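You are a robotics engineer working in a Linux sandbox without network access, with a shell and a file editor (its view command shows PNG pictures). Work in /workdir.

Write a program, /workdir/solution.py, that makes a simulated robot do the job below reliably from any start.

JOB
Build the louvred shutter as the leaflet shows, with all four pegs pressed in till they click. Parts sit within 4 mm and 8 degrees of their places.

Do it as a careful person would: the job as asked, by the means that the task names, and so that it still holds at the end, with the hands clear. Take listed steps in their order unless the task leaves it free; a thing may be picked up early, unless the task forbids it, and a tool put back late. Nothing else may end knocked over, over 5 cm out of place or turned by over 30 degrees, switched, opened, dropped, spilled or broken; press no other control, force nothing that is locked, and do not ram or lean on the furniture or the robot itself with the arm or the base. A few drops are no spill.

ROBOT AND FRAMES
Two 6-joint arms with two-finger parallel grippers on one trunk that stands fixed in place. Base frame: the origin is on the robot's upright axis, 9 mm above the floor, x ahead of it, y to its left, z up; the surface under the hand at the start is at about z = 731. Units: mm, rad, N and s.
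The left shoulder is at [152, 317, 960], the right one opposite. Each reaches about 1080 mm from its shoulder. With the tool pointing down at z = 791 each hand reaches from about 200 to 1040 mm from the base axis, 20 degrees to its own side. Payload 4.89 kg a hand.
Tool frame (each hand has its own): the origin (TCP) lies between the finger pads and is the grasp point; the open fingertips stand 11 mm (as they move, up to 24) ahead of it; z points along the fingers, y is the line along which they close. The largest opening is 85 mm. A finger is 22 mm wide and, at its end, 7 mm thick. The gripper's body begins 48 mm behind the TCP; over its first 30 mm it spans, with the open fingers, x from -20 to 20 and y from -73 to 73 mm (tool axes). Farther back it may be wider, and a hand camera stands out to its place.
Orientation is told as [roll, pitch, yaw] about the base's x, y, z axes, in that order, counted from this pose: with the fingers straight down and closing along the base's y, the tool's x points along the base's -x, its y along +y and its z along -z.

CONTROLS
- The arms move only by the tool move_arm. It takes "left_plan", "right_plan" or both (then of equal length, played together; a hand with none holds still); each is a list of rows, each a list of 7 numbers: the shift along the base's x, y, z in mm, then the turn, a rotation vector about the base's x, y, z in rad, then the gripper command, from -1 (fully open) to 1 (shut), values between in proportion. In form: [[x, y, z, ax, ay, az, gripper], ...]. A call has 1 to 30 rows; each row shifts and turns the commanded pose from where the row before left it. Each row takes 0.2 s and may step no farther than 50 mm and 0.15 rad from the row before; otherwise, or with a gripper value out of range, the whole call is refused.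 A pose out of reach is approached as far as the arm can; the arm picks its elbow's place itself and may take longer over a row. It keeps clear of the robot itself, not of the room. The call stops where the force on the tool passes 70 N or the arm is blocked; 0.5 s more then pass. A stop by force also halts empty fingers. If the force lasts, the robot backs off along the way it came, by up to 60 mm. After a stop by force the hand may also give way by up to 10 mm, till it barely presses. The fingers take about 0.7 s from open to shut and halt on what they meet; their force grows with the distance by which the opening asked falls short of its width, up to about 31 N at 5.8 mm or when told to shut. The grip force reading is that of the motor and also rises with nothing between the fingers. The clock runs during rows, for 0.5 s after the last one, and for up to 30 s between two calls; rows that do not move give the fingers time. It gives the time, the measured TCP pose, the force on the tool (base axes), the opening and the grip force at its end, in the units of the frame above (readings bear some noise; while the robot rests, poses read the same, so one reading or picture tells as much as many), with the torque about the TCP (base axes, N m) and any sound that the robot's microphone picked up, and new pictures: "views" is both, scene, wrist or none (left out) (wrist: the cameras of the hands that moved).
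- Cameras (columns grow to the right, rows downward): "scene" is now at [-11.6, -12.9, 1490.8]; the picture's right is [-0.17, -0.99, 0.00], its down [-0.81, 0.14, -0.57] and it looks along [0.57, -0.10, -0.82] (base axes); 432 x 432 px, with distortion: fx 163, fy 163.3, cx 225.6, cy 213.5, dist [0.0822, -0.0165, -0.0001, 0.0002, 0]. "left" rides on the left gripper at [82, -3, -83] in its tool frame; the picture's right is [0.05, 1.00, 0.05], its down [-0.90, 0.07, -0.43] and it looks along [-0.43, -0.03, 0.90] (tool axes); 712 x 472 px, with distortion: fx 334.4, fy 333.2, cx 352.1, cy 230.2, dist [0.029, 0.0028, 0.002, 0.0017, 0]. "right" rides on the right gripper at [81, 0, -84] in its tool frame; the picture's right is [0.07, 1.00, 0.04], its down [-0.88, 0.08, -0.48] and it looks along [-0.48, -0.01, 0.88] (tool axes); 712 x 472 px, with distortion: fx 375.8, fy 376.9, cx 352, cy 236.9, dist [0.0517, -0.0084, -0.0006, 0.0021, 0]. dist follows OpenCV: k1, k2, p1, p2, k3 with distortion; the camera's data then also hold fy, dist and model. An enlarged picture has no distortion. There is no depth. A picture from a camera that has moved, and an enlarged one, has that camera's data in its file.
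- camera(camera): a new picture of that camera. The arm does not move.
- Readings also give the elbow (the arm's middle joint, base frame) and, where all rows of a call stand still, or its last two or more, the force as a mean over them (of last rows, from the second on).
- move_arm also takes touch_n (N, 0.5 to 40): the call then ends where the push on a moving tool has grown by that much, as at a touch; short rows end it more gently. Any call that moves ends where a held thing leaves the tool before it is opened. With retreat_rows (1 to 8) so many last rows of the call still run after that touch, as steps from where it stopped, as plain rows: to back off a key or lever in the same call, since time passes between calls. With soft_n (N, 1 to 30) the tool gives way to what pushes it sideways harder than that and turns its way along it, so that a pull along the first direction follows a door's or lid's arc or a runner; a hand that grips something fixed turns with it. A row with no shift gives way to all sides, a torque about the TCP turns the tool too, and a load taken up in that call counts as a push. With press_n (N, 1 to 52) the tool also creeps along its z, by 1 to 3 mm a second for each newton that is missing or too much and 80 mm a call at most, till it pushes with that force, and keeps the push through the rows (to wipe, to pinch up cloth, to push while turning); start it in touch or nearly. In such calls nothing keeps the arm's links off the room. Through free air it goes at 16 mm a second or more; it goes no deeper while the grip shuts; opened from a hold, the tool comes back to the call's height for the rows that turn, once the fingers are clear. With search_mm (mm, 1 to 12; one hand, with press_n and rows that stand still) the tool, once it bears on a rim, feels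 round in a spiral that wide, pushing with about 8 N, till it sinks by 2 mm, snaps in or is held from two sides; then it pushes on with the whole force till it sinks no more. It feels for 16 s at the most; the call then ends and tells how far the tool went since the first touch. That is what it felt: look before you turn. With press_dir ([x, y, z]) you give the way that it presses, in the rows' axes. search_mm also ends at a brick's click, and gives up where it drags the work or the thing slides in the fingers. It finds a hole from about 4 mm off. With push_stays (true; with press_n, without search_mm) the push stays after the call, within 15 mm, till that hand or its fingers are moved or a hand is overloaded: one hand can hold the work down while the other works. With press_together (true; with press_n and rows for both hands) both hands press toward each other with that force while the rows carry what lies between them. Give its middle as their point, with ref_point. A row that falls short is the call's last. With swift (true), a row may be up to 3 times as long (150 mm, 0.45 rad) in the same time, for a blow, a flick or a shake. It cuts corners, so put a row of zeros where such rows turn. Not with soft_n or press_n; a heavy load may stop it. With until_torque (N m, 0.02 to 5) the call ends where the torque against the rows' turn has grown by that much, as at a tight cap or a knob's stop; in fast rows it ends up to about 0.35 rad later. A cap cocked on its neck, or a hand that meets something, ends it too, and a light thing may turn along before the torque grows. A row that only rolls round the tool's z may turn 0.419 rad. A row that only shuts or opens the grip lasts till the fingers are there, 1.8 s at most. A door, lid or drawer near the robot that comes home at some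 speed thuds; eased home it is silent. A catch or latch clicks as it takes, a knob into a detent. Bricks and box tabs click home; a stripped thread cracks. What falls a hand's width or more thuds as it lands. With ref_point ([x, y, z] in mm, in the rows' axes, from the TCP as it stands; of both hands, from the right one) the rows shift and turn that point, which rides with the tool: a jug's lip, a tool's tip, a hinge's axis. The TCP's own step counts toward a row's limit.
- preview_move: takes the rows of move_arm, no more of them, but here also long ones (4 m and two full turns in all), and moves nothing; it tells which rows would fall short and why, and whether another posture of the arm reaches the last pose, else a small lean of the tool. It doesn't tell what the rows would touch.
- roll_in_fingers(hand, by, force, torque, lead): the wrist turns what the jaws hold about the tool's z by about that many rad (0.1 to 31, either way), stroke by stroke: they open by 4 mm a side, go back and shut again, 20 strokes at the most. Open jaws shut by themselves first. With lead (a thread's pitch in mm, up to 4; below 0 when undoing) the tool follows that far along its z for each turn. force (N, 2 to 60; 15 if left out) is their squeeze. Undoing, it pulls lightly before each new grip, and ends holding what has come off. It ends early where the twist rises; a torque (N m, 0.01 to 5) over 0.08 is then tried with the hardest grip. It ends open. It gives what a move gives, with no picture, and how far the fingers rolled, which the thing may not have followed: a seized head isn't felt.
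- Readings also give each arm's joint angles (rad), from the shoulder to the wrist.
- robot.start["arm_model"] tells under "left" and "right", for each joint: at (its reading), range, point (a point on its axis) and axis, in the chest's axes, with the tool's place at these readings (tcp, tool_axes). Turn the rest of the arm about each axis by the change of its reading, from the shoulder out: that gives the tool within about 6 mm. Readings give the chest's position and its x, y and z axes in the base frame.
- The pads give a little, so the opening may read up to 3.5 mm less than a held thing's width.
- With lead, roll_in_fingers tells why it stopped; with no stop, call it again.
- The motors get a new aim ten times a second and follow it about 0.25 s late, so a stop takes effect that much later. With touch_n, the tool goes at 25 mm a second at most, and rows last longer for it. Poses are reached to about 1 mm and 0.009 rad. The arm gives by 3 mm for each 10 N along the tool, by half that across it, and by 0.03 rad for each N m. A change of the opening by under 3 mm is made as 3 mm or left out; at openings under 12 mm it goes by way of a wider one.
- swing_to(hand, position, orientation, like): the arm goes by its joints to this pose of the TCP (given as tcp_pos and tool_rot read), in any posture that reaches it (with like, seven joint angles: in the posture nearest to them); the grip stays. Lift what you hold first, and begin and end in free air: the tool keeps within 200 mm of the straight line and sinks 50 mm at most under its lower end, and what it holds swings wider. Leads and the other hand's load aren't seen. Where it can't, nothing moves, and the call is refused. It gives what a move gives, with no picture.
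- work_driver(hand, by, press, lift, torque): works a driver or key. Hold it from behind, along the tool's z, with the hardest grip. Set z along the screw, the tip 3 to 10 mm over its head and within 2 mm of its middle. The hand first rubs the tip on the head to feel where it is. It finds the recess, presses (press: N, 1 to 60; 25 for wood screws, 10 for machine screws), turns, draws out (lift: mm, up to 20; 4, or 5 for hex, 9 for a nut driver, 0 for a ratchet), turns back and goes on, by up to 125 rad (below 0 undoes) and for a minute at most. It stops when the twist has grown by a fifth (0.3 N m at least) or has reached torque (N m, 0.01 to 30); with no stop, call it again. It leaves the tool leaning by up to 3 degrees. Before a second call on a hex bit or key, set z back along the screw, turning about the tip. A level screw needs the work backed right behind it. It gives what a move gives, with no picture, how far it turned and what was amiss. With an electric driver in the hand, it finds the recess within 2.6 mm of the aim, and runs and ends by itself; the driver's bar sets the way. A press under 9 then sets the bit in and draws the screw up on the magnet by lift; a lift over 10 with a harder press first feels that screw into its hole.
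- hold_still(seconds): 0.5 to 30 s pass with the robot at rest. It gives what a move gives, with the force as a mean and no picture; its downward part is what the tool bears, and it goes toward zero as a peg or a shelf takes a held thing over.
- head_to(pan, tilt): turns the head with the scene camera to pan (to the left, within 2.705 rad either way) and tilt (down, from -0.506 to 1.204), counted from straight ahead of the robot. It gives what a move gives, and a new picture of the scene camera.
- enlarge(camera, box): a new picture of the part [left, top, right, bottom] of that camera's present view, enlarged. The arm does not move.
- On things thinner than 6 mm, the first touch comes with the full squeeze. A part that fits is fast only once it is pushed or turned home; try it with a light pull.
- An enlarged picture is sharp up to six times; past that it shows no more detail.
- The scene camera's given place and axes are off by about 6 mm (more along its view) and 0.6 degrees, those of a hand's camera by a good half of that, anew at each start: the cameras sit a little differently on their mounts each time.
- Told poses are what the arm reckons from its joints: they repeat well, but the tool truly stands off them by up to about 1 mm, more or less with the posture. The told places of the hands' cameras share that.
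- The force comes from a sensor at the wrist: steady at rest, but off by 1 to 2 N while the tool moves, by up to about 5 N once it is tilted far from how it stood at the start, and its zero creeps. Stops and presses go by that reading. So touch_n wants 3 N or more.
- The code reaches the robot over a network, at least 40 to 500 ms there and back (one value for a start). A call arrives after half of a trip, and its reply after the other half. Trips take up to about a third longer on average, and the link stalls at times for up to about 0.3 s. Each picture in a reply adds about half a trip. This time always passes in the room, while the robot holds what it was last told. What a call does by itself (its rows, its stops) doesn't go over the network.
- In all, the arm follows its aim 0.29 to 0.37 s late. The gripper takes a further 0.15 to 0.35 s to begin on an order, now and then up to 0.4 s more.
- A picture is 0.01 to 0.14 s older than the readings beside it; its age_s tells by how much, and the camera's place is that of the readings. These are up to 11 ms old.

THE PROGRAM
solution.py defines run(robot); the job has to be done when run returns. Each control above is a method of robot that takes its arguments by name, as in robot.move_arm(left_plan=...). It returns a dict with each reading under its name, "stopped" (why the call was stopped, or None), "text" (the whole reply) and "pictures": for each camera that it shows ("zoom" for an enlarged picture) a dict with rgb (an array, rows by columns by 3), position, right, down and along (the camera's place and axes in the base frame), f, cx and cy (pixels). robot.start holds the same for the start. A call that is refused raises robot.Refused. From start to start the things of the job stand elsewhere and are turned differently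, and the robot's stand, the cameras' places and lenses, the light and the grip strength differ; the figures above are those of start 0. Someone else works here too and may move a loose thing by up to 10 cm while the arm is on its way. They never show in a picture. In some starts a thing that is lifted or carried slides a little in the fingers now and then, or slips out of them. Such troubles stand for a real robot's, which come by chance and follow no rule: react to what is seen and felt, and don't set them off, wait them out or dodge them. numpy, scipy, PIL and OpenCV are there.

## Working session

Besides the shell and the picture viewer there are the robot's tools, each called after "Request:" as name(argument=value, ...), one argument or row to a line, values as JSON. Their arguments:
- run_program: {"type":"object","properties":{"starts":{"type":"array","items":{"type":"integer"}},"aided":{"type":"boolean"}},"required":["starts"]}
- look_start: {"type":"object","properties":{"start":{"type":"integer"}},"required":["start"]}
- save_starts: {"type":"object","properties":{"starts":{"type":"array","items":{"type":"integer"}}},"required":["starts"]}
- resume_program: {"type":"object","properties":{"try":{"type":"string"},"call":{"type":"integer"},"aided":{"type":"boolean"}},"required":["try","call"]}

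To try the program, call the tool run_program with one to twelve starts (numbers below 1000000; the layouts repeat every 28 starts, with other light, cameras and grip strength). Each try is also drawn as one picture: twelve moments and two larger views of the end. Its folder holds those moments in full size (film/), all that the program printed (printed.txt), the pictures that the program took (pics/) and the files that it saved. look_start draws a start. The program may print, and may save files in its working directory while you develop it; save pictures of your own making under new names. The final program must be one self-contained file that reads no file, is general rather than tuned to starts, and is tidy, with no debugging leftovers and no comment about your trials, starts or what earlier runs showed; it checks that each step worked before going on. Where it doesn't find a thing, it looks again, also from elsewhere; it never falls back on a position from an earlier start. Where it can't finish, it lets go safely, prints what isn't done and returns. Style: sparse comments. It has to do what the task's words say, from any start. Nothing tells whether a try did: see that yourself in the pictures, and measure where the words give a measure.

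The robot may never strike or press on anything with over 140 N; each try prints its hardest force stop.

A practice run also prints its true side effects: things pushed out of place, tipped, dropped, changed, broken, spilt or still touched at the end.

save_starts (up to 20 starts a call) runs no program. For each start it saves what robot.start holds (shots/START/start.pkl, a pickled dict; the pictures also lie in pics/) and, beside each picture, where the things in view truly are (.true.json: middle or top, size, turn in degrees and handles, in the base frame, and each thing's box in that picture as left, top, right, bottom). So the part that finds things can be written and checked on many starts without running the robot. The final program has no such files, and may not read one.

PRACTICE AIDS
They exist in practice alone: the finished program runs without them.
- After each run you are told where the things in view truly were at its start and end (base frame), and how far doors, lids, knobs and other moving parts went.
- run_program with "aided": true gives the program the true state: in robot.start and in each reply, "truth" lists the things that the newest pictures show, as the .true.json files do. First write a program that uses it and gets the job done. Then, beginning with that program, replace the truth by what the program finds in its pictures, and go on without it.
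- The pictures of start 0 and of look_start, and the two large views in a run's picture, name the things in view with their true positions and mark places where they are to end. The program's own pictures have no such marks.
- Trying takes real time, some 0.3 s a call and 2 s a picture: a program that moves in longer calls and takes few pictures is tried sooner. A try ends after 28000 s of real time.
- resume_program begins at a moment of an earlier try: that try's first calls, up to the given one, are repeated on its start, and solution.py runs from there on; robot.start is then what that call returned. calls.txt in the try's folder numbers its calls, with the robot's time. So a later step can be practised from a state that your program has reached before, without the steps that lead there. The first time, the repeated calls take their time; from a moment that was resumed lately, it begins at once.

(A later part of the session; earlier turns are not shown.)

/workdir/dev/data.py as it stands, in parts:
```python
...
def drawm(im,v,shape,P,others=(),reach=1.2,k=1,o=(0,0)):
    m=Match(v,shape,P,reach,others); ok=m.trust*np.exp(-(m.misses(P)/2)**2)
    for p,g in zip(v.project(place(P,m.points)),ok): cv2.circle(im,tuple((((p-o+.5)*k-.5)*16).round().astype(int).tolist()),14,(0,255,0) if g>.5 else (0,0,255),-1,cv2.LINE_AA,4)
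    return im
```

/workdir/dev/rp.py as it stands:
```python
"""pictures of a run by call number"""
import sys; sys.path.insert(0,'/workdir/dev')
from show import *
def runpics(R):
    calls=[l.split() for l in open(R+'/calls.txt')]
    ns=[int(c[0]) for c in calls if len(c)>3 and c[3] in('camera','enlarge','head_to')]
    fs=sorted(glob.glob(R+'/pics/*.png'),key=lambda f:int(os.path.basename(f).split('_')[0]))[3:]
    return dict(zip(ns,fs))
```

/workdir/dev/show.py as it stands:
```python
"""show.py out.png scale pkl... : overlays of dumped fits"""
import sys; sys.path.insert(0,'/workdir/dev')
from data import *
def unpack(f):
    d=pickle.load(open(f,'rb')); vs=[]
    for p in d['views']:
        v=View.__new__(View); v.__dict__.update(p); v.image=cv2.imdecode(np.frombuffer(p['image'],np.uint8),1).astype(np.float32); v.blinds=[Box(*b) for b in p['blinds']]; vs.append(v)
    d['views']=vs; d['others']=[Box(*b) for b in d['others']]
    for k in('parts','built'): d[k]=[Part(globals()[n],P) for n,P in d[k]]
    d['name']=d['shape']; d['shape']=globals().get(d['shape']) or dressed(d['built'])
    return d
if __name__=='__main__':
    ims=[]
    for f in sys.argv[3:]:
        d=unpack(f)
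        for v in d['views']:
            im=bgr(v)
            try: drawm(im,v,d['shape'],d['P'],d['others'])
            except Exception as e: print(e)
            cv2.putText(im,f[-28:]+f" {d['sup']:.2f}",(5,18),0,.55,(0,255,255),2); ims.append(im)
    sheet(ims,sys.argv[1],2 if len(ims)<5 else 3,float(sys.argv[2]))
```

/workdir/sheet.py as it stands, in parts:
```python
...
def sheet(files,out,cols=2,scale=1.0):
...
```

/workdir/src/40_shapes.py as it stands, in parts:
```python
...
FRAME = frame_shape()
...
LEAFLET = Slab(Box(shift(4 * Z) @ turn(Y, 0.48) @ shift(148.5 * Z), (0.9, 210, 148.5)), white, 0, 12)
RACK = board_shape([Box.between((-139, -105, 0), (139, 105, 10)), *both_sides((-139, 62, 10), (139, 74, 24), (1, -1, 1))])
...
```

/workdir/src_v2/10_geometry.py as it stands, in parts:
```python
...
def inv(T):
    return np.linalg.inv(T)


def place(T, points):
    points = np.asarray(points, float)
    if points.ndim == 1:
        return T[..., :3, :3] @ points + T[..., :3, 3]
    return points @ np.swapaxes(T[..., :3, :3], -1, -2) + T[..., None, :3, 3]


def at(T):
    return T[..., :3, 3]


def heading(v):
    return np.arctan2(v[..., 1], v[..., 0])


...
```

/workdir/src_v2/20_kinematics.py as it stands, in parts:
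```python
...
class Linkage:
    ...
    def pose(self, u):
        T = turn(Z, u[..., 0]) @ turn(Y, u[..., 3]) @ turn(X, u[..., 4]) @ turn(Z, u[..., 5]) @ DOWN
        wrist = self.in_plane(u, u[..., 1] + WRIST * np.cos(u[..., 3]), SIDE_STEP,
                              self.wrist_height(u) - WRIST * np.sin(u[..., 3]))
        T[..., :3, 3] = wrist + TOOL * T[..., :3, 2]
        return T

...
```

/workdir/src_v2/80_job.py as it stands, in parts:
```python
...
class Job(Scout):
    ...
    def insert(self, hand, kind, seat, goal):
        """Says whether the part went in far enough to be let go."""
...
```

```bash
cd /workdir && grep -v "fit_frame" runs/018_start318/log.txt | awk '/DONE 10/{p=1} p' | cut -c1-170 | head -120
```

```text
[410 823s r1094] fill DONE 10
[416 834s r1106]   fit confirm_peg PEG 0.94 d [ -0.    0.2 -34.1] r[ 2.3 -5.1 -0. ] true [-2.  -1.3  0.6]
[420 840s r1114]   fit confirm_peg PEG 0.92 d [ -0.8   0.1 -34. ] r[ 2.1 -2.  -0. ] true [-0.9 -0.7  0.6]
[424 847s r1122]   fit confirm_peg PEG 0.85 d [36.7  2.2 -1.4] r[-0.6  4.4  0. ] true [-0.4 -0.4 -0.1]
[428 854s r1130]   fit confirm_peg PEG 0.87 d [34.9 -1.2 -0.4] r[-0.1 -0.3  0. ] true [-0.2 -1.1  0.1]
[428 854s r1130] find PEG missing 0 [ 840 -408  781] [ 899 -401  781] [ 992 -489  758] [ 835 -470  758]
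[428 854s r1143] plan_pick right [ 898.9 -401.3  780.5] grasp 12 [ 2.1  0.  32.8] w16 tilt 10 cam [-1.  -0.3 -0.2]
[432 871s r1155]   fit pick PEG 0.89 d [-0.   0.5  0.1] r[ 0.1  0.3 -0. ] true [ 1.1 -0.1  0.4]
[434 876s r1159] feel left [ 0.1 -0.2 -0.4] F[0.1 0.3 1.5]
[435 877s r1160] jaws right 0 -> 16.0 at [ 896.8 -402.1  813.8] tilt 10 cam [-1.  -0.3 -0.2]
[437 879s r1164]   fit check_hold PEG 0.99 d [-0.5 -0.4  0.4] r[-0.  -0.7 -0. ] true [1.8 0.5 0.2]
[438 881s r1166]   ! right stopped in row 6 (right hand): the held thing left the tool; the commanded pose is now the measured one  F [-0.3, 0.5, 1.0] op 0.0
[438 881s r1166] SETBACK play a part slipped from the fingers
[444 891s r1178]   fit sitting PEG 0.18 d [0.8 1.  6.4] r[-0.5  0.4 -0. ] true [353.  147.3 -22.9]
[452 905s r1195]   fit confirm_peg PEG 0.87 d [37.3 -1.2 -1.8] r[ 0.1  0.3 -0. ] true [-0.8  0.5 -0.3]
[456 911s r1202]   fit confirm_peg PEG 0.89 d [34.1 -2.1 -0.1] r[-0.  -1.1 -0. ] true [-0.  -0.2 -0.3]
[460 918s r1209]   fit confirm_peg PEG 0.69 d [ -0.1  -0.7 -43.1] r[-2.5  0.6 -0. ] true [-0.9 -0.1 21.5]
[528 1065s r1371]   fit confirm_peg PEG 0.89 d [33.7  3.8 -1.4] r[-0.7 -0.9  0. ] 
[550 1116s r1419]   fit confirm_peg PEG 0.43 d [35.3 -0.9  3.6] r[-0.6 -7.4 -0. ] true [-17.3  29.9 -11.2]
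[562 1143s r1444]   fit confirm_peg PEG 0.37 d [-6.5  0.7 -0.9] r[ 2.1 -1.9 -0. ] 
[588 1197s r1496] find PEG missing 1 [ 992 -489  757] [ 835 -471  758] [ 893 -295  758]
[588 1197s r1506] plan_pick right [ 835.3 -470.9  758. ] grasp 24 [22.2  0.  18.1] w16 tilt 25 cam [-0.8  0.3  0.4]
[592 1212s r1516]   fit pick PEG 0.62 d [-0.3 -0.5  0.5] r[ 2.3  0.4 -0. ] true [ 0.3  0.6 -0.9]
[594 1217s r1519] feel left [0.3 0.1 0.5] F[-1.1  0.2 -0.2]
[595 1218s r1521] jaws right 0 -> 16.0 at [ 852.8 -476.5  779.7] tilt 25 cam [-0.9  0.3  0.4]
[597 1220s r1524]   fit check_hold PEG 0.98 d [-0.4 -0.8 -0.4] r[-0.8  1.1  0. ] true [ 0.7  0.8 -0.1]
[599 1226s r1532]   fit check_hold PEG 0.88 d [-0.2 -0.  -0. ] r[-0.1  0.3  0. ] true [ 0.6  0.2 -0.4]
[601 1226s r1533]   fit insert_peg STRIP 0.00 d [-0. -0.  0.] r[ 0. -0.  0.] true [-0.4 -0.7 -0.6]
[603 1230s r1543] feel left [ 0.1 -0.3  0.5] F[-0.2  1.   3. ] load [-99.6 -96.8  60.7]
[604 1231s r1547] jaws right 23 -> 22.8 at [687.1  25.8 829.9] tilt 64 cam [-0.3 -0.3 -0.9]
[609 1241s r1556]   fit sitting PEG 0.94 d [0.6 1.1 8.7] r[-0.1  1.9 -0. ] true [-0.2 -1.4  2.4]
[611 1247s r1563]   ! right stopped in row 9 (right hand): touch  F [-0.4, 0.9, 0.4] op 0.0
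[611 1247s r1563] feel left [ -0.3  -0.1 -12.9] F[-0.4  0.9  0.4]
[612 1251s r1577]   ! right  ['heard: snap'] F [-10.5, -4.9, 52.6] op 0.0
[612 1251s r1577] play PRESS [707.3  39.9 841.8] F[-10.5  -4.9  52.6] op 0.0 {'stopped': None, 'heard': 'snap'}
[614 1254s r1589] fill DONE 11
[683 1395s r1735]   fit confirm_peg PEG 0.65 d [  4.    9.2 -35.5] r[  0.  -10.5   0. ] 
[691 1410s r1750]   fit confirm_peg PEG 0.35 d [35.8 -3.7  0.2] r[ 9.2 11.5  0. ] true [-13.8 -38.8 -59.5]
[695 1418s r1757]   fit confirm_peg PEG 0.77 d [35.6  4.6  0.2] r[ 2.3 -2.2  0. ] 
[717 1460s r1799]   fit confirm_peg PEG 0.10 d [14.8  0.4 -0.2] r[ 4.9 -5.1 -0. ] 
[725 1481s r1817]   fit confirm_peg PEG 0.67 d [38.5  3.1 -5.4] r[-0.9  1.3  0. ] 
[725 1481s r1817] find PEG missing 0 [ 992 -489  757] [ 893 -295  758] [1029 -185  759]
[725 1481s r1825] plan_pick right [ 992.4 -489.4  757.2] grasp 174 [ 19.8   0.  -16.5] w8 tilt 15 cam [-0.9 -0.3 -0.3]
[729 1497s r1837]   fit pick PEG 0.85 d [ 0.8 -1.1  0.6] r[ 0.1  0.8 -0. ] true [ 0.   0.6 -0.9]
[731 1501s r1841] feel left [ 0.2 -0.   1.1] F[0.1 0.6 0.4]
[732 1503s r1842] jaws right 0 -> 7.6 at [ 976.6 -493.   776.6] tilt 16 cam [-0.9 -0.3 -0.3]
[733 1505s r1850] plan_handover [650.  250.  880.3] r[-28.4 -61.2 -75.1] (np.int64(5), np.int64(6))
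[738 1522s r1873]   fit measure_hold PEG 0.90 d [ 0.3 -3.8 -9.5] r[16.4  5.   0. ] true [ 0.9  0.8 -0.7]
[738 1522s r1873]   fit measure_hold PEG 0.00 d [0. 0. 0.] r[-0. -0. -0.] true [ 0.9  0.8 -0.7]
[740 1528s r1880] feel left [-0.3  0.3  0.1] F[-0.6 -0.3 -2.2]
[741 1529s r1882] jaws left 0 -> 16.0 at [643.2 278.6 898. ] tilt 53 cam [-0.9  0.2 -0.3]
[742 1531s r1884] jaws right 18 -> 17.6 at [654.2 227.  888.1] tilt 47 cam [ 0.4 -0.6 -0.7]
[744 1533s r1887]   fit check_hold PEG 0.95 d [-0.4 -0.1 -0.4] r[-0.   4.4 -0. ] true [ 1.3  1.  -0.2]
[748 1548s r1907]   fit check_hold PEG 0.96 d [ 0.5 -0.2 -0.4] r[ 0.4  0.1 -0. ] true [ 0.2  0.4 -0.3]
[750 1548s r1909]   fit insert_peg STRIP 0.89 d [ 0.1 -0.8  0.2] r[-0.4  0.  -0. ] true [-0.6 -0.6 -0.2]
[752 1552s r1918]   ! left stopped in row 5 (left hand): touch  F [0.1, -1.6, 0.1] op 16.0
[752 1552s r1918] feel left [ -0.9  -0.5 -17.7] F[ 0.1 -1.6  0.1] load [-100.4   97.5   72.6]
[752 1552s r1918] SETBACK bring the peg did not go in
[756 1556s r1928]   fit check_hold PEG 0.90 d [ 0.3  0.3 -0.5] r[ 0.9 -3.4  0. ] true [ 0.3 -0.   0.1]
[758 1562s r1935]   fit measure_hold PEG 0.92 d [12.1  0.4  7.3] r[  1.8 -20.5   0.2] true [-0.  -0.2 -0.9]
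[758 1562s r1935]   fit measure_hold PEG 0.89 d [-0.   0.1 -0.1] r[ 0.   0.1 -0. ] true [ 0.  -0.2 -0.8]
[761 1570s r1944]   fit check_hold PEG 0.85 d [-0.4 -0.3 -0.5] r[-0.5  2.7 -0. ] true [0.1 0.8 0.2]
[763 1570s r1946]   fit insert_peg STRIP 0.87 d [ 0.  -2.6  0.2] r[0.  0.  0.2] true [-0.7 -0.8 -0.1]
[765 1574s r1957]   ! left stopped in row 7 (left hand): touch  F [0.1, -0.7, -3.8] op 16.0
[765 1574s r1957] feel left [ 0.4 -0.6 -6.5] F[ 0.1 -0.7 -3.8] load [-100.4   95.5   61.3]
[766 1576s r1960] jaws left 23 -> 22.8 at [889.9  65.5 846.9] tilt 24 cam [ 0.8 -0.4  0.4]
[771 1582s r1967]   fit sitting PEG 0.94 d [-0.6  0.9  9.9] r[-1.1 -1.5  0. ] true [ 0.7 -1.8  3.7]
[773 1590s r1977]   ! left stopped in row 10 (left hand): touch  F [0.0, -1.1, -0.7] op 0.0
[773 1590s r1977] feel left [ -0.8   0.4 -10.8] F[ 0.  -1.1 -0.7]
[774 1594s r1993]   ! left  ['heard: snap'] F [-11.2, 0.4, 50.7] op 0.0
[774 1594s r1993] play PRESS [900.   60.8 843.5] F[-11.2   0.4  50.7] op 0.0 {'stopped': None, 'heard': 'snap'}
[776 1598s r2006] fill DONE 12
[776 1598s r2012] plan_pick right [ 893.  -295.3  757.5] grasp 10 [ 0.   0.  31.3] w16 tilt 0 cam [-1.  0.  0.]
[781 1614s r2026]   fit pick PEG 0.58 d [-0.2 -0.8  0. ] r[ 0.6  0.2 -0. ] true [ 1.1  0.7 21.5]
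[783 1618s r2030] feel left [-0.4  0.1 -0.5] F[0.  0.9 0.2]
[784 1620s r2032] jaws right 0 -> 16.0 at [ 893.4 -294.3  789.4] tilt 1 cam [-1.  0. -0.]
[786 1622s r2035]   fit check_hold PEG 0.44 d [-0.8 -0.5  0.3] r[ 0.9 -0.5 -0. ] true [ 1.9  1.2 21.6]
[788 1628s r2044]   fit measure_hold PEG 0.41 d [10.2 -0.5  7.7] r[1.9 0.5 0.1] true [-3.3  1.4 16.7]
[788 1628s r2044]   fit measure_hold PEG 0.71 d [ 0.  -0.1  0. ] r[-0.   0.7 -0. ] true [-3.6  1.5 16.6]
[792 1644s r2062]   fit check_hold PEG 0.72 d [0.3 0.2 0.5] r[-0.3  0.   0. ] true [-5.   0.7 15.5]
[794 1644s r2064]   fit insert_peg STRIP 0.70 d [-0.4  0.   0.3] r[-1.1 -0.   0.2] true [-0.7  1.4 -0.2]
[796 1648s r2067] feel left [0.1 0.3 0.6] F[-0.2  0.4  0.9] load [100.8 -97.6  60.5]
[797 1649s r2072] jaws right 23 -> 22.8 at [ 718.  -161.5  836. ] tilt 19 cam [0.9 0.3 0.3]
[802 1656s r2082]   fit sitting PEG 0.68 d [-1.5  2.2  8.1] r[-1.  -0.5  0. ] true [ 0.3  4.8 16. ]
[804 1664s r2091]   ! right stopped in row 6 (right hand): touch  F [0.0, 0.3, 1.1] op 0.0
[804 1664s r2091] feel left [ -0.2  -0.2 -26.6] F[0.  0.3 1.1]
[805 1668s r2111] play PRESS [ 730.5 -157.1  827.5] F[-13.7  -3.4  52.3] op 0.0 {'stopped': None}
[806 1669s r2123] SETBACK fill the peg did not click
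[813 1680s r2139]   fit sitting PEG 0.20 d [0.9 0.3 5.1] r[-0.3  0.4 -0. ] true [-201.2   -0.6   -6.7]
[819 1691s r2150]   fit confirm_peg PEG 0.38 d [38.1  0.1 -3.6] r[ 0.3  3.8 -0. ] true [-32.  257.8 130.6]
[823 1697s r2157]   fit confirm_peg PEG 0.98 d [ -0.   -1.6 -33.9] r[-0.4 -4.6  0. ] true [-1.7 -0.1  0.7]
[899 1863s r2329]   fit confirm_peg PEG 0.64 d [37.   4.9  1.5] r[ 5.8  4.6 -0. ] 
[909 1887s r2352]   fit confirm_peg PEG 0.97 d [45.5  6.2 -6.7] r[-0.6  0.5 -0. ] 
[909 1887s r2352] find PEG missing 0 [ 840 -409  780] [1032 -184  754]
[909 1887s r2357] plan_pick right [ 839.7 -409.   780.4] grasp 10 [ 0.   0.  31.3] w16 tilt 0 cam [ 0.9 -0.5  0. ]
[914 1904s r2371]   fit pick PEG 0.98 d [-1.7 -0.6 -0.1] r[-0. -0. -0.] true [ 0.2 -0.3  0.6]
[916 1909s r2375] feel left [-0.5 -0.1  0.2] F[-0.6  0.6  0.2]
[917 1911s r2377] jaws right 0 -> 16.0 at [ 838.5 -408.6  811.4] tilt 0 cam [ 0.9 -0.5 -0. ]
[919 1913s r2380]   fit check_hold PEG 0.96 d [-0.6 -0.2  0.1] r[ 0.  -0.5 -0. ] true [ 0.8 -0.3  0.9]
[922 1923s r2394]   fit check_hold PEG 0.95 d [-0.1 -0.3 -0.4] r[-0.2  0.3  0. ] true [ 0.3  0.7 -0.6]
[924 1923s r2395]   fit insert_peg STRIP 0.90 d [-0.2  0.6  0.2] r[ 0.4 -0.   0. ] true [-0.1  0.1 -0.5]
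[926 1927s r2407]   ! right stopped in row 7 (right hand): touch  F [-0.2, 0.6, -3.6] op 15.6
[926 1927s r2407] feel left [ 0.2 -0.4 -6.5] F[-0.2  0.6 -3.6] load [ 99.  -96.5  62. ]
[927 1929s r2412] jaws right 23 -> 22.8 at [ 725.6 -157.4  843.9] tilt 0 cam [-0.6  0.8 -0. ]
[932 1936s r2419]   fit sitting PEG 0.95 d [-0.8  0.9 10.8] r[-0.4 -1.5 -0. ] true [-0.1 -2.7  3.1]
[934 1942s r2426]   ! right stopped in row 8 (right hand): touch  F [-0.5, 0.2, 0.3] op 0.0
[934 1942s r2426] feel left [ -0.1  -0.  -16.1] F[-0.5  0.2  0.3]
[935 1946s r2443]   ! right  ['heard: snap'] F [-10.3, -3.3, 53.2] op 0.0
[935 1946s r2443] play PRESS [ 729.7 -158.3  842. ] F[-10.3  -3.3  53.2] op 0.0 {'stopped': None, 'heard': 'snap'}
[937 1949s r2457] fill DONE 13
[937 1949s r2459] SETBACK plan_pick no peg can be gripped
[943 1960s r2470]   fit sitting PEG 0.20 d [1.7 0.8 5.6] r[-0.7  0.9 -0. ] true [  -1.7 -193.2   -7.8]
[1008 2100s r2617]   fit confirm_peg PEG 0.53 d [  4.6   6.2 -31.8] r[-2.1 -8.8  0. ] 
[1038 2164s r2680]   fit confirm_peg PEG 0.35 d [59.4 -6.2 -5.6] r[5.6 4.2 0. ] 
[1062 2215s r2730] find PEG missing 1 
[1062 2215s r2730] SETBACK plan_pick no peg was found
[1068 2225s r2740]   fit sitting PEG 0.22 d [ 0.3 -0.3 21.6] r[-4.4  0.2  0. ] true [  -0.1 -190.2  -36.4]
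[1147 2402s r2916]   fit confirm_peg PEG 0.90 d [42.3  5.  -1.5] r[-1.9 -2.7 -0. ] 
[1147 2402s r2916] find PEG missing 0 [1032 -184  755]
[1147 2402s r2918] SETBACK plan_pick no peg can be gripped
```

```bash
cd /workdir && cat src/50_seeing.py | sed -n '150,291p'; ls runs/018_start318 | grep -v pkl
```

```text
    """Of (merit, pose) pairs, those that do not lie in a better one."""
    kept = []
    for merit, pose in sorted(found, key=lambda f: -f[0]):
        if all(box.distance(at(pose)) > 6 for _, other in kept for box in Part(shape, other).boxes()):
            kept.append((merit, pose))
    return kept


def best_fit(views, shape, poses, spread, reach, others=(), enough=1):
    best = None, 0.0
    for pose in poses:
        best = max(fit(views, shape, pose, spread, reach, others), best, key=lambda found: found[1])
        if best[1] > enough:
            break
    return best


def adjust_mount(sightings, frame, frame_spread, mount_spread):
    """The frame pose and the camera's correction that explain all (view, fitted pose) pairs, and the least support."""
    matches = [Match(view, FRAME, pose, 1.2) for view, pose in sightings]
    spread = np.r_[frame_spread, mount_spread]
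    x = np.zeros(12)
    for softness in (200, 6, 3):
        x = solve(lambda x: np.concatenate([m.misses(nudged(frame, x), nudged(m.view.told, x[6:])) for m in matches]),
                  0.3 * np.concatenate([m.trust for m in matches]), spread, x, softness)
    frame = nudged(frame, x)
    return frame, x[6:], min(m.agreeing(frame, nudged(m.view.told, x[6:])).sum() / max(m.sought, 1) for m in matches)


def stands_out(views, pose, others):
    """Near 1 where a peg's outline encloses something redder than what lies on every side of it."""
    view = min(views, key=lambda v: length(v.project(at(pose)) / v.size - 0.5))
    p, _, out = np.swapaxes(PEG.outline(place(inv(pose), at(view.pose))), 0, 1)
    seen = view.sees(place(pose, p - 2 * out), others)
    if seen.sum() < 20:
        return 0.0
    p, out = p[seen], out[seen]
    inner, *outer = (view.sample(view.project(place(pose, p + k * out))) for k in (-2, 2.5, 6))
    redder = np.clip((reddish(inner) - reddish(np.array(outer))) / 0.4, -1, 1).mean(0)
    sides = np.maximum(out @ out[::4].T, 0) ** 4
    return ramp((redder @ sides / sides.sum(0)).min(), -0.3, 0.9) * ramp(inner[:, 0], 25, 50).mean()


def peg_hints(views, table, centre, half, others):
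    """Gives (merit, pose) of what looks like a lying or standing peg."""
    lying = flat_pose((0, 0, table + 12), np.radians(np.arange(0, 360, 15))) @ turn(Y, np.pi / 2)
    found = []
    for shape, stances, level in ((PEG, lying, 12), (KNOB, [shift((0, 0, table + 31))], 43)):
        hits = sweep(views, shape, stances, np.r_[centre[:2], table + level], half, 1.5, 260, 10, others)
        hits = sorted(((score * stands_out(views, pose, others), pose) for score, pose in hits), key=lambda h: -h[0])
        for merit, pose in hits[:10]:
            pose, support = fit(views, PEG, pose, (2, 2, 2, 0.15, 0.15, FIXED), 2, others)
            found.append((support * np.sqrt(merit * stands_out(views, pose, others)), pose))
    return found


def level_grid(centre, half, cell):
    return centre + np.stack(np.meshgrid(*(np.arange(-h, h, cell) for h in np.ones(2) * half), 0.0), -1)[:, :, 0]


def specks(view, centre, half, others):
    """Gives (merit, point) of small things that stand out from a level, whatever their colour. Grain and seams don't."""
    ends = (14 * turn(Z, np.arange(12) * np.pi / 12)[:, :2, 0]).round().astype(int)
    strokes = [cv2.line(np.zeros((29, 29), np.uint8), (14 + end).tolist(), (14 - end).tolist(), 1) for end in ends]

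    def jutting(values):
        return np.min([cv2.morphologyEx(values, cv2.MORPH_TOPHAT, stroke) for stroke in strokes], 0)

    ground = level_grid(centre, half, 2)
    shade = cv2.GaussianBlur(np.log(view.sample(view.project(ground)) + 20), None, 0.8)
    merit = jutting(cv2.GaussianBlur(np.minimum(length(jutting(shade) + jutting(-shade)), 0.5), None, 3))
    peaks = (merit == ndimage.maximum_filter(merit, 15)) & (merit > 0.14) & view.sees(ground, others)
    return list(zip(merit[peaks], ground[peaks]))


def peg_close_up(view, centre, half, others):
    """The most peg-like thing near a point: its pose, but for its distance, and its merit."""
    lying = flat_pose(centre[2] * Z, np.radians(np.arange(0, 360, 7.5))) @ turn(Y, np.pi / 2)
    best = None, 0.0
    for by_colour, (shape, stances) in itertools.product((False, True), ((PEG, lying), (KNOB, [shift((centre[2] - 12) * Z)]))):
        for _, pose in sweep([view], shape, stances, centre, half, 0.6, 100, 2, others, by_colour)[:3]:
            pose, support = fit([view], PEG, pose, (8, 8, 8, 0.25, 0.25, FIXED), 2, others)
            merit = support * (0.7 + 0.3 * stands_out([view], pose, others))
            best = max(best, (pose, merit), key=lambda b: b[1])
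    return best


def patches(views, colour, centre, half, others):
    """Middles of the areas of a colour on a level, largest first."""
    ground = level_grid(centre, half, 3)
    mask = np.any([view.sees(ground, others) & (colour(view.sample(view.project(ground))) > 0.8) for view in views], 0)
    labels, count = ndimage.label(ndimage.binary_dilation(mask, iterations=7))
    groups = sorted((ground[mask & (labels == k + 1)] for k in range(count)), key=len, reverse=True)
    return [np.percentile(group, (2, 98), axis=0).mean(0) for group in groups if len(group) > 40]


def surplus(view, colour, known):
    """1 where a picture shows the colour and no known box accounts for it, -1 where it shows another."""
    covered = np.zeros(view.image.shape[:2], np.uint8)
    for box in known:
        if view.depth(box.corners()).min() > 20:
            cv2.fillConvexPoly(covered, cv2.convexHull(view.project(box.corners()).round().astype(np.int32)), 1)
    covered = cv2.dilate(covered, np.ones((5, 5), np.uint8))
    return np.where(colour(view.image) > 0.5, 1 - 0.9 * covered, -ramp(view.image.max(-1), 10, 40)).astype(np.float32)


def fill_silhouettes(views, shape, centre, known, others, rng):
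    """Poses, in any attitude above a point of the table, in which the shape covers most surplus colour."""
    cell, size = 3, np.array((140, 140, 40))
    origin = centre - cell * np.r_[size[:2] / 2, 2]
    voxels = origin + cell * np.moveaxis(np.indices(size, np.float32), 0, -1)
    values = np.stack([view.sample(view.project(voxels), surplus(view, shape.colour, known)) * view.sees(voxels, others)
                       for view in views], -1)
    values[voxels[..., 2] < centre[2]] = -2
    for box in others:
        low, high = np.clip((np.percentile(box.corners(), (0, 100), axis=0) - origin) / cell + 1, 0, size).astype(int)
        near = tuple(map(slice, low, high))
        values[near][box.distance(voxels[near]) < 0] = -0.7
    half = shape.boxes[0].half
    body = grid(*((np.arange(n) + 0.5) * 2 / n - 1 for n in np.ceil(half ** 0.6 / 1.1 - 1).astype(int))) * half
    laid = turn(Z, np.pi / 2 * half.argmax())
    eyes = np.array([at(view.pose) for view in views])

    def poses(u):
        return flat_pose(u[:, :3], u[:, 3]) @ turn(Y, u[:, 4]) @ turn(X, u[:, 5]) @ laid

    def cover(T):
        index = np.clip(((place(T, body) - origin) / cell).round().astype(int), 0, size - 1)
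        areas = abs(unit(eyes - at(T)[:, None]) @ T[:, :3, :3]) @ (half.min() / half)
        return (values[tuple(np.moveaxis(index, -1, 0))].mean(1) * areas).mean(1)

    odds = np.maximum(values.mean(-1), 1e-3).ravel().astype(float) ** 3
    found = []
    for _ in range(5):
        u = np.c_[voxels.reshape(-1, 3)[rng.choice(len(odds), 3000, p=odds / odds.sum())], rng.normal(0, (9, 0.15, 9), (3000, 3))]
        for heat in np.geomspace(1, 0.05, 22):
            u = u[np.argsort(-cover(poses(u)))[:60]]
            u = np.r_[u, np.repeat(u, 10, 0) + heat * rng.normal(0, (12, 12, 10, 0.12, 0.1, 0.6), (600, 6)) * rng.random((600, 1))]
        found.append(poses(u[:1]))
    return [T[0] for T in found if cover(T)[0] > 0.1]


calls.txt
film
film.png
log.txt
pics
printed.txt
solution.py
```

```bash
cd /workdir && export OMP_NUM_THREADS=1; cat > /tmp/a.py <<'E'
import sys; sys.path.insert(0,'/workdir/dev')
from rp import *
R='runs/018_start318'; P=runpics(R)
ns=[n for n in P if 444<n<=450]; print(ns)
ims=[cv2.imread(P[n]) for n in ns[:2]]
for f in ('f460_confirm_peg','f909_confirm_peg'):
    d=unpack(f'{R}/{f}.pkl')
    for v in d['views']:
        im=bgr(v); drawm(im,v,d['shape'],d['P'],d['others']); ims.append(im)
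sheet(ims,'v/a.png',3,0.7)
E
python /tmp/a.py
```

```text
[446, 448, 450]
```

View /workdir/v/a.png

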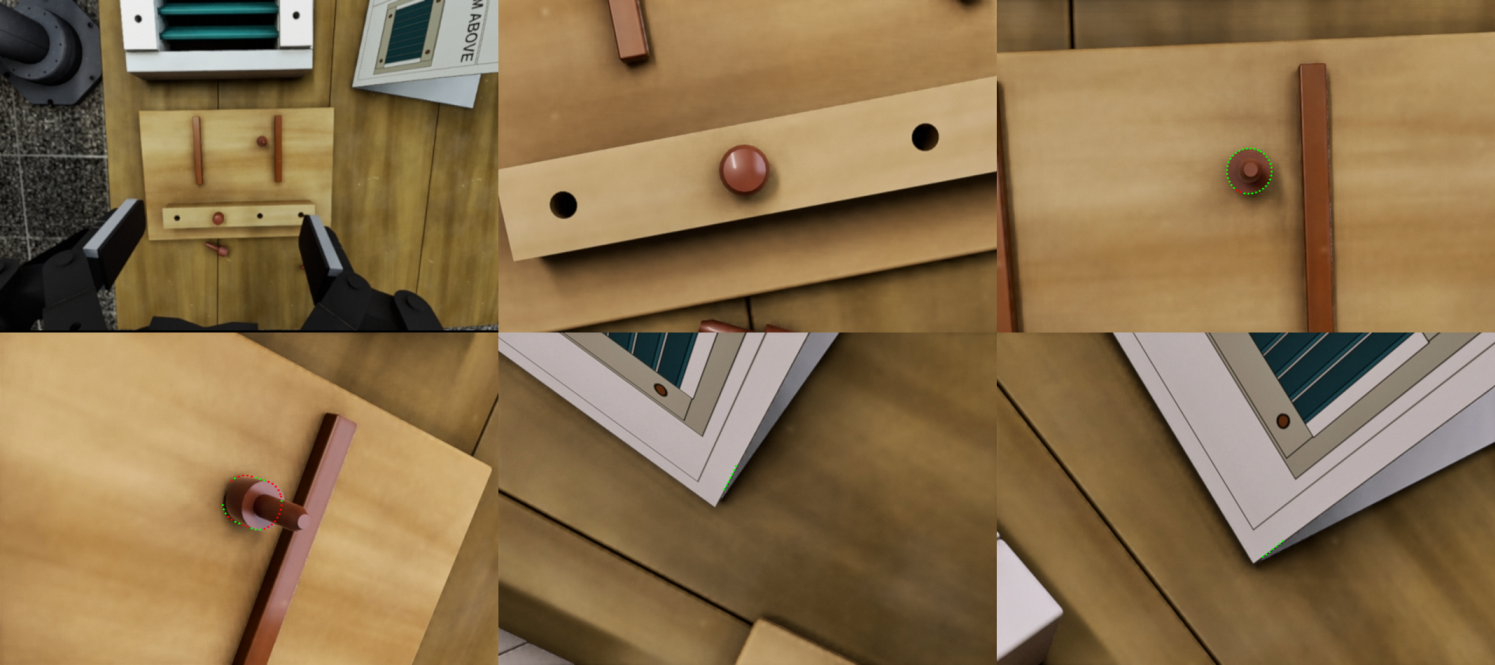

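```bash
cd /workdir && grep -v "fit_frame" runs/018_start334/log.txt | awk -F'[[ ]' '$2>=178 && $2<=372' | cut -c1-160 | grep -v "check_hold SLAT 0.[89]" | head -90
```

```text
[179 373s r498]   fit pick SLAT 0.92 d [-0.7  0.1  0. ] r[ 0.1  0.5 -0.2] true [0.2 0.4 0.6]
[181 377s r502] feel left [0.  0.2 0.6] F[-0.9  0.6 -0.2]
[182 379s r504] jaws right 0 -> 5.9 at [783.8 177.1 796.5] tilt 20 cam [-0.9  0.3 -0.3]
[183 381s r507]   ! right stopped in row 6 (right hand): the held thing left the tool; the commanded pose is now the measured one  F [-0.8, 0.0, -0.3] op 0.0
[183 381s r507] SETBACK play a part slipped from the fingers
[187 387s r513]   fit sitting SLAT 0.00 d [0. 0. 0.] r[ 0. -0.  0.] true [-24.5   0.9 -18.3]
[204 416s r554]   fit stray SLAT 0.79 d [ 14.6 -29.   19.2] r[ 87.3  71.5 -58. ] true [ 0.9  0.5 -0.6]
[204 416s r554] stray [798.3 150.3 761.6] r[ 87.3  71.5 -58. ]
[204 416s r554] find SLAT missing 0 [814 205 772] [798 150 762]
[204 416s r554] plan_pick left [814.  205.4 772.4] grasp 158 [  0.  -23.   23.6] w6 tilt 40 cam [-0.7  0.2 -0.6]
[208 431s r566]   fit pick SLAT 0.89 d [-0.3 -1.4  0.7] r[-0.1  0.  -0.2] true [-0.5  2.2 -0. ]
[210 436s r569] feel left [-0.  -0.5  0.2] F[ 1.6 -0.5 -1.7]
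[211 437s r572] jaws left 0 -> 5.9 at [790.8 213.3 796.4] tilt 40 cam [-0.7  0.2 -0.6]
[213 439s r576]   fit check_hold SLAT 0.63 d [-0.4  0.6 -0.5] r[0.1 0.1 0.2] true [ 0.2  1.2 -0.1]
[215 444s r583]   fit check_hold SLAT 0.79 d [-0.2  0.8  0. ] r[0.3 0.3 0.2] true [0.7 0.4 0.2]
[217 447s r586] feel left [ 0.4 -0.1  0.3] F[ 0.8 -0.9 -1.8] load [99.7  2.9 59.2]
[218 448s r588] feel left [-0.1  0.9 -0.1] F[ 1.3 -0.8 -2.1] load [100.7  -0.7  59.6]
[219 450s r590] feel left [-0.4 -0.4 -0.3] F[ 1.1 -0.7 -1.6] load [95.3  0.1 54. ]
[220 451s r593] feel left [ 0.3 -0.6  0.6] F[ 0.9 -0.3 -1.9] load [88.7 -0.1 43.7]
[222 453s r596] jaws left 13 -> 12.7 at [ 808.5 -138.   805.8] tilt 50 cam [-0.7  0.5 -0.5]
[225 459s r602]   fit sitting SLAT 0.97 d [-0.  0. -1.] r[ 0.1 -0.  -0. ] true [-0.7  0.4  0.1]
[225 459s r602] fill DONE 7
[225 459s r602] plan_pick left [798.3 150.3 761.6] grasp 284 [23.9 87.5  0. ] w40 tilt 50 cam [-0.7  0.2 -0.7]
[229 467s r608]   fit pick SLAT 0.77 d [-0.8 -3.4 -0.1] r[-0.3  1.9 -0.3] true [-0.   2.9 -0.5]
[231 471s r612] feel left [ 0.5  0.2 -0.5] F[ 1.3 -0.9 -1.8]
[232 473s r615] jaws left 0 -> 0.0 at [711.  152.6 773.4] tilt 49 cam [-0.7  0.2 -0.7]
[233 476s r618] jaws left 46 -> 45.6 at [711.8 153.6 772.7] tilt 49 cam [-0.7  0.2 -0.7]
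[233 476s r618] SETBACK grip the grip missed
[238 485s r628]   fit sitting SLAT 0.00 d [0. 0. 0.] r[ 0. -0.  0.] true [-25.3   0.4 -18.3]
[257 520s r675]   fit stray SLAT 0.81 d [ 17.6 -23.6  17.3] r[-51.6  56.1  62.3] true [-0.  -0.7  0.5]
[257 520s r675] stray [801.3 155.7 759.7] r[-51.6  56.1  62.3]
[257 520s r675] find SLAT missing 0 [801 156 760]
[262 538s r690] feel left [-0.   0.2  0.6] F[1.1 0.4 0.2]
[263 539s r693] jaws left 0 -> 12.1 at [779.9 323.1 777.9] tilt 0 cam [-0.3 -1.   0. ]
[264 542s r699] feel left [0.1 0.6 0. ] F[ 1.9 -0.8  0.5]
[265 544s r700] jaws left 24 -> 23.6 at [744.6 341.4 777.9] tilt 0 cam [-0.3 -1.  -0. ]
[266 546s r702] haul RACK [-35.2  19.    0. ] -> [-35.3  18.4   0. ]
[266 546s r702] SETBACK plan_pick no slat can be gripped
[270 551s r708]   fit sitting SLAT 0.00 d [-0.  0.  0.] r[-0.  0. -0.] true [-25.2   0.3 -18.4]
[279 567s r738]   fit find_board RACK 0.50 d [-42.3  33.2  -0.8] r[ -0.   0. -98.] 
[289 588s r768]   fit stray SLAT 0.78 d [-14.9 -10.8  17.5] r[-68.9  64.4  58.9] true [-0.1 -0.3 -0.5]
[289 588s r768] stray [768.8 168.5 759.9] r[-68.9  64.4  58.9]
[289 588s r768] find SLAT missing 0 [769 168 760]
[289 588s r769] plan_pick left [768.8 168.5 759.9] grasp 232 [23.  37.7  0. ] w40 tilt 11 cam [-1.   0.1  0.2]
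[293 602s r780]   fit pick SLAT 0.89 d [-0.3 -0.5 -0. ] r[-0.  -0.3  0. ] true [0.4 0.3 0.5]
[295 607s r784] feel left [ 0.9 -0.3  0.1] F[0.5 0.8 0.5]
[296 609s r787] jaws left 0 -> 40.0 at [727.7 172.1 776.2] tilt 11 cam [-1.   0.1  0.2]
[297 611s r791] plan_handover [650.  250.  872.4] r[ 16.5 -62.5  86.5] (np.int64(0), np.int64(145))
[302 624s r811]   fit measure_hold SLAT 0.86 d [-7.1 10.9 -0.3] r[  0.2   1.6 -17.2] true [-0.1 -0.2  0.1]
[302 624s r811]   fit measure_hold SLAT 0.81 d [-0.1  0.  -0. ] r[0. 0. 0.] true [ 0.  -0.3  0.1]
[304 630s r819] feel left [ 0.2 -0.  -0. ] F[-1.  -0.8  0.5]
[305 632s r821] jaws right 0 -> 5.9 at [660.8 221.  904.7] tilt 45 cam [1.  0.3 0.1]
[306 633s r823] jaws left 50 -> 49.9 at [609.8 269.2 871.3] tilt 34 cam [-0.9  0.3 -0.2]
[314 652s r849] feel left [-0.3  0.4 -0.2] F[-1.9 -0.2 -0.3] load [130.7   3.4  60.4]
[315 653s r850] feel left [-0.   0.   0.7] F[-2.4 -0.1 -1.3] load [130.3  -1.1  59.5]
[316 654s r853] feel left [ 0.1  0.1 -0.5] F[-2.9  0.1 -0.7] load [126.2  -0.4  55.2]
[317 656s r855] feel left [-0.2 -0.1  0.4] F[-2.9  0.5 -0.3] load [122.3   0.4  48.9]
[319 658s r858] jaws right 13 -> 12.7 at [ 799.7 -176.1  819.5] tilt 44 cam [-0.8  0.4 -0.4]
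[322 663s r863]   fit sitting SLAT 0.93 d [-0.   0.  -0.8] r[ 0. -0. -0.] true [ 0.   0.5 -0. ]
[322 663s r863] fill DONE 8
[333 680s r886]   fit find_strips STRIP 0.97 d [0.7 0.5 0. ] r[ 0.6  0.2 -0.1] true [ 0.6 -0.2  0.4]
[337 686s r893]   fit find_strips STRIP 0.95 d [ 0.8  0.8 -0. ] r[ 0.9  0.2 -0.1] true [-0.  -0.5  0.6]
[337 686s r893] find STRIP missing 0 [ 762 -274  767] [ 786 -362  766]
[337 686s r895] plan_pick right [ 786.  -361.5  766.4] grasp 78 [15.   0.  21.6] w40 tilt 0 cam [ 1.   0.1 -0. ]
[341 696s r904]   fit pick STRIP 0.94 d [ 0.2 -0.1  0.7] r[-0.4  0.1 -0. ] true [-0.2 -0.4 -0.1]
[343 701s r908]   ! right stopped in row 9 (right hand): touch  F [0.6, -0.2, 1.6] op 44.0
[343 701s r908] feel left [ 0.2 -0.4 -5.7] F[ 0.6 -0.2  1.6]
[345 706s r911]   ! right stopped in row 9 (right hand): touch  F [0.0, 0.1, 1.7] op 44.0
[345 706s r911] feel left [ 0.4 -0.3 -6. ] F[0.  0.1 1.7]
[347 710s r916]   ! right stopped in row 9 (right hand): touch  F [1.1, 0.8, 0.8] op 43.7
[347 710s r916] feel left [-0.  -0.2 -3.6] F[1.1 0.8 0.8]
[347 710s r916] SETBACK grip the fingers met something
[352 717s r923]   fit sitting LAID_STRIP 0.44 d [-2.7  1.1 -0.4] r[-0.   0.2  0.9] 
[361 732s r941]   fit find_strips STRIP 0.98 d [0.6 0.4 0.1] r[ 0.7  0.2 -0.1] true [ 0.6 -0.2  0.3]
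[365 738s r951]   fit find_strips STRIP 0.95 d [ 1.3  0.4 -0.7] r[ 0.7  0.1 -0. ] true [0.3 0.2 0.6]
[365 738s r951] find STRIP missing 0 [ 762 -274  767] [ 786 -361  766]
[365 738s r954] plan_pick right [ 785.8 -361.2  766.4] grasp 78 [15.   0.  21.6] w40 tilt 0 cam [ 1.   0.1 -0. ]
[369 748s r963]   fit pick STRIP 0.94 d [ 0.5 -0.1  0.6] r[-0.3  0.  -0. ] true [-0.3  0.2 -0. ]
[371 753s r967]   ! right stopped in row 9 (right hand): touch  F [0.6, 0.8, 1.7] op 44.0
[371 753s r967] feel left [-0.4 -0.5 -5.5] F[0.6 0.8 1.7]
```

```bash
cd /workdir && awk -F'[[ ]' '$2>=462 && $2<=545' runs/018_start334/log.txt | cut -c1-160 | head -70
```

```text
[462 934s r1229] fill DONE 11
[462 934s r1239] plan_pick left [ 641.6 -137.6  750.3] grasp 26 [20.   0.  18.4] w16 tilt 30 cam [-0.5 -0.7  0.5]
[467 954s r1258]   fit pick PEG 0.84 d [ 0.  -0.4  0.1] r[0.1 1.  0. ] true [0.6 0.4 0.6]
[469 959s r1263] feel left [ 0.7 -0.3  0.7] F[2.5 0.3 0.7]
[470 961s r1265] jaws left 0 -> 16.1 at [ 650.7 -122.   770.2] tilt 29 cam [-0.5 -0.7  0.5]
[472 963s r1268]   fit check_hold PEG 0.84 d [-0.5 -0.3 -1.1] r[ 0.6  3.9 -0. ] true [1.2 0.6 0.7]
[475 971s r1280]   fit check_hold PEG 0.99 d [0.3 0.3 0.7] r[ 0.3 -2.2  0. ] true [0.4 0.4 0.4]
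[476 971s r1281]   fit fit_frame WORK 0.76 d [-0.8 -0.5 -0.1] r[-0.  -0.   0.4] 
[477 971s r1281]   fit insert_peg STRIP 0.88 d [-0.2 -0.   0. ] r[-0.3 -0.  -0. ] true [1.2 1.5 0.4]
[479 974s r1292]   ! left stopped in row 5 (left hand): touch  F [2.4, -1.0, -0.9] op 16.1
[479 974s r1292] feel left [ -0.4  -0.  -11.6] F[ 2.4 -1.  -0.9] load [-102.    95.8   72.9]
[479 974s r1292] SETBACK bring the peg did not go in
[483 984s r1308]   fit fit_frame WORK 0.76 d [-0.2 -0.2 -0.1] r[-0.   0.   0.3] 
[483 984s r1309]   fit fit_frame WORK 0.76 d [-0.2 -0.2 -0.2] r[-0.   0.   0.3] 
[484 984s r1310]   fit check_hold PEG 0.90 d [ 0.1 -0.2 -0.1] r[-0.4 -2.8  0. ] true [ 1.1  0.3 -0.1]
[486 990s r1318]   fit measure_hold PEG 0.91 d [ 9.9 -0.4 -6.5] r[ -0.6 -21.3   0.2] true [0.8 0.3 0.7]
[486 990s r1318]   fit measure_hold PEG 0.92 d [-0.1 -0.  -0.1] r[ 0.1  0.3 -0. ] true [0.8 0.3 0.8]
[490 1004s r1335]   fit check_hold PEG 0.96 d [-0.2  0.1 -0.2] r[0.2 0.6 0. ] true [ 0.2 -0.5  1.1]
[491 1004s r1336]   fit fit_frame WORK 0.70 d [-1.4 -0.2  0. ] r[-0.  -0.   0.3] 
[492 1004s r1337]   fit insert_peg STRIP 0.00 d [ 0. -0.  0.] r[ 0. -0. -0.] true [2.4 0.4 0.3]
[494 1007s r1347]   ! left stopped in row 5 (left hand): touch  F [3.3, -0.9, -0.3] op 16.1
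[494 1007s r1347] feel left [  0.3   0.1 -11.5] F[ 3.3 -0.9 -0.3] load [-102.2   95.3   72.7]
[494 1007s r1347] SETBACK bring the peg did not go in
[498 1016s r1361]   fit fit_frame WORK 0.81 d [ 0.1  0.5 -0.3] r[-0. -0. -0.] 
[499 1016s r1362]   fit check_hold PEG 0.95 d [0.5 0.  0.2] r[-0.2  0.7 -0. ] true [ 0.  -0.2  0.2]
[501 1022s r1371]   fit measure_hold PEG 0.92 d [10.3 -0.1 -6.6] r[ -0.3 -17.9   0.1] true [-0.6 -0.2  0.2]
[501 1022s r1371]   fit measure_hold PEG 0.96 d [-0.1 -0.  -0.1] r[-0.   0.4 -0. ] true [-0.5 -0.2  0.2]
[504 1036s r1388]   fit check_hold PEG 0.97 d [-0.5  0.3 -0.4] r[-0.4  0.6  0. ] true [-0.3 -0.3  0.4]
[505 1036s r1389]   fit fit_frame WORK 0.56 d [-1.6 -0.1  0. ] r[-0.  -0.   0.4] 
[506 1036s r1389]   fit insert_peg STRIP 0.00 d [-0.  0.  0.] r[-0. -0. -0.] true [ 2.8 -0.6  0.3]
[508 1039s r1399]   ! left stopped in row 4 (left hand): touch  F [2.9, -0.1, -0.3] op 16.1
[508 1039s r1399] feel left [-0.1 -0.5 -6.1] F[ 2.9 -0.1 -0.3] load [-103.4   96.4   72.5]
[508 1039s r1399] SETBACK bring the peg did not go in
[511 1047s r1412]   fit fit_frame WORK 0.81 d [ 0.1 -0.  -0.4] r[-0. -0. -0.] 
[512 1047s r1413]   fit check_hold PEG 0.93 d [-1.1 -0.4  0.1] r[-0.1  0.3 -0. ] true [-0.7  0.2  0.5]
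[514 1054s r1422]   fit measure_hold PEG 0.95 d [ 7.4 -0.4 -7.1] r[ -0.1 -19.5  -0. ] true [0.2 0.2 0.2]
[514 1054s r1422]   fit measure_hold PEG 0.95 d [-0.  -0.  -0.1] r[ 0.   0.3 -0. ] true [0.2 0.2 0.3]
[518 1069s r1441]   fit check_hold PEG 0.92 d [-0.3  0.1 -0.6] r[0.3 1.8 0. ] true [-0.3  0.5  1.2]
[519 1069s r1442]   fit fit_frame WORK 0.71 d [-1.8 -0.   0.1] r[-0.  -0.   0.3] 
[520 1069s r1443]   fit insert_peg STRIP 0.00 d [0. 0. 0.] r[-0.  0. -0.] true [ 2.  -0.4  0.2]
[522 1072s r1452]   ! left stopped in row 4 (left hand): touch  F [2.6, -0.9, -0.6] op 16.1
[522 1072s r1452] feel left [ 0.1  0.4 -5.7] F[ 2.6 -0.9 -0.6] load [-101.7   95.2   72. ]
[522 1072s r1452] SETBACK bring the peg did not go in
[526 1082s r1466]   fit fit_frame WORK 0.80 d [-0.  -0.2 -0.3] r[-0. -0. -0.] 
[527 1082s r1467]   fit check_hold PEG 0.96 d [ 0.2 -0.2  0.8] r[-0.2 -0.4 -0. ] true [-0.1  0.2 -0.3]
[529 1088s r1475]   fit measure_hold PEG 0.93 d [ 9.9 -0.3 -6.6] r[ -0.4 -19.4   0.1] true [-0.5  0.2 -0.3]
[529 1088s r1475]   fit measure_hold PEG 0.95 d [-0.1 -0.  -0.1] r[ 0.   0.2 -0. ] true [-0.5  0.2 -0.3]
[532 1101s r1493]   fit check_hold PEG 0.93 d [-1.5  0.5 -0.4] r[ 0.2 -1.1  0. ] true [-0.2 -0.7  0.8]
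[533 1101s r1495]   fit fit_frame WORK 0.52 d [-0.9 -0.  -0.6] r[-0.  -0.   0.3] 
[534 1101s r1496]   fit insert_peg STRIP 0.00 d [ 0.  0. -0.] r[-0.  0.  0.] true [ 1.2 -0.7  0.3]
[536 1104s r1506] feel left [ 0.3 -0.3  0.8] F[ 2.8 -0.8  0. ] load [-100.9   96.2   65.6]
[537 1105s r1510] feel left [-0.4 -0.2 -0.2] F[ 3.6 -1.2 -0.8] load [-102.1   96.3   66.6]
[538 1106s r1514] feel left [-0.4  0.  -2.2] F[ 3.3 -0.7  3.5] load [-101.8   96.2   63.7]
[539 1108s r1517] jaws left 23 -> 23.2 at [953.8  71.6 821.5] tilt 64 cam [-0.   0.4 -0.9]
[542 1114s r1522]   fit fit_frame WORK 0.76 d [ 0.1  0.3 -0.4] r[-0.  0. -0.] 
[542 1114s r1523]   fit fit_frame WORK 0.76 d [ 0.1  0.3 -0.4] r[-0.  0. -0.] 
[544 1117s r1526]   fit sitting PEG 0.95 d [-0.   1.1 13.3] r[-0.4 -0.6 -0. ] true [-0.2 -0.5  2.7]
```

```bash
cd /workdir && export OMP_NUM_THREADS=1; cat dev/plan.py; cat > /tmp/a.py <<'E'
import sys; sys.path.insert(0,'/workdir/dev')
from rp import *
R='runs/018_start311'; P=runpics(R)
ns=[n for n in P if 300<n<=313]; print(ns)
ims=[cv2.imread(P[n]) for n in ns[-3:]]
fs=sorted(glob.glob('runs/018_start318/film/*')); print(fs[-3:])
ims.append(cv2.resize(cv2.imread(fs[-1]),(712,472)))
sheet(ims,'v/a.png',2,0.9)
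d=unpack(R+'/f460_confirm_peg.pkl')
for p in d['parts']:
    if p.shape in(RACK,LEAFLET,FRAME): print(at(p.pose),np.degrees(heading(p.pose[:3,0])), place(inv(p.pose),place(d['P'],[-19*Z,19*Z])))
print(d['P'],d['table'])
E
python /tmp/a.py
```

```text
"""planner-only dry run on the true layout: plan.py KINDS N..."""
import sys; sys.path.insert(0,'/workdir/dev')
from data import *
import time
Ws=pickle.load(open('dev/worlds.pkl','rb'))
class R:
    Refused=KeyError
def world(n):
    r=R(); r.start=pickle.load(open(f'shots/{n}/start.pkl','rb')); j=Job(r); W=Ws[n]
    j.frame=Part(FRAME,W['F']); j.table=W['F'][2,3]
    j.fixtures={sh:Part(sh,W[k]) for sh,k in((LEAFLET,'leaf'),(TRAY,'tray'),(RACK,'rack'))}
    return j,W
def upto(n,name):
    j,W=world(n)
    for kind in (SLATS,STRIPS,PEGS):
        if kind.name==name: j.loose=[Part(kind.shape,P if name!='peg' or P[2,2]>.98 else axes_pose(at(P),Z,P[:3,2])) for P in W[name]]; return j,kind
        j.built+=[Part(kind.shape,s) for s in kind.seats]
def one(a):
    n,names=a; out=[]; t=time.time()
    for name in names:
        j,kind=upto(n,name); o=[]
        try:
            for k in range(len(kind.seats)):
                seats=kind.seats[k:]; hand,part,g=j.plan_pick(kind,seats); w=kind.widths[g]; T=part.pose@kind.grasps[g]
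                s=f"{hand.name[0]}{np.degrees(np.arccos(-T[2,2])):.0f}"+(f"g{hand.gap(T[None],w+6,j.obstacles(part))[0]:.1f}" if name!='slat' else ''); j.loose.remove(part)
                for passes in range(4):
                    hand.load,hand.hold,hand.width=kind.shape,inv(kind.grasps[g]),kind.widths[g]
                    if hand.width==kind.width:
                        (c,),(goal,)=j.homing(hand,kind,seats[0],kind.grasps[g][None])
                        if np.isfinite(c): break
                    if passes==3: raise Setback('out of reach')
                    if hand.width==38: s+='L'; g=0; continue
                    _,f,g=j.plan_handover(hand,kind,seats[0]); hand.load=None; hand=j.other(hand); s+='H'
                hand.load=None; T=j.frame.pose@seats[0]@goal@kind.grasps[g]
                o.append(s+f">{np.degrees(np.arccos(-T[2,2])):.0f}"); j.built.append(Part(kind.shape,seats[0]))
        except Setback as e: o.append('FAIL '+str(e))
        out.append(' '.join(o))
    print(n,' | '.join(out),f'{time.time()-t:.0f}s',flush=True)
if __name__=='__main__':
    from multiprocessing import Pool
    Pool(2).map(one,[(int(a),sys.argv[1].split(',')) for a in sys.argv[2:] or sorted(Ws)],1)
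[301, 303, 306, 308, 311, 313]
['runs/018_start318/film/09_3166s.png', 'runs/018_start318/film/10_3696s.png', 'runs/018_start318/film/11_4196s.png']
[733.06 149.46 745.12] -78.92735316597415 [[356.17 177.15   8.2 ]
 [324.61 198.31   8.27]]
[984.77 211.06 749.15] 25.921661425916785 [[-173.37 -335.05    3.46]
 [-144.83 -309.96    3.64]]
[ 827.1  -141.63  744.45] -176.13895359938 [[-146.23   34.35    8.87]
 [-163.26    0.38    8.94]]
[[   0.     -0.92    0.39  982.67]
 [   0.      0.39    0.92 -148.54]
 [  -1.      0.      0.    753.36]
 [   0.      0.      0.      1.  ]] 745.1211876967083
```

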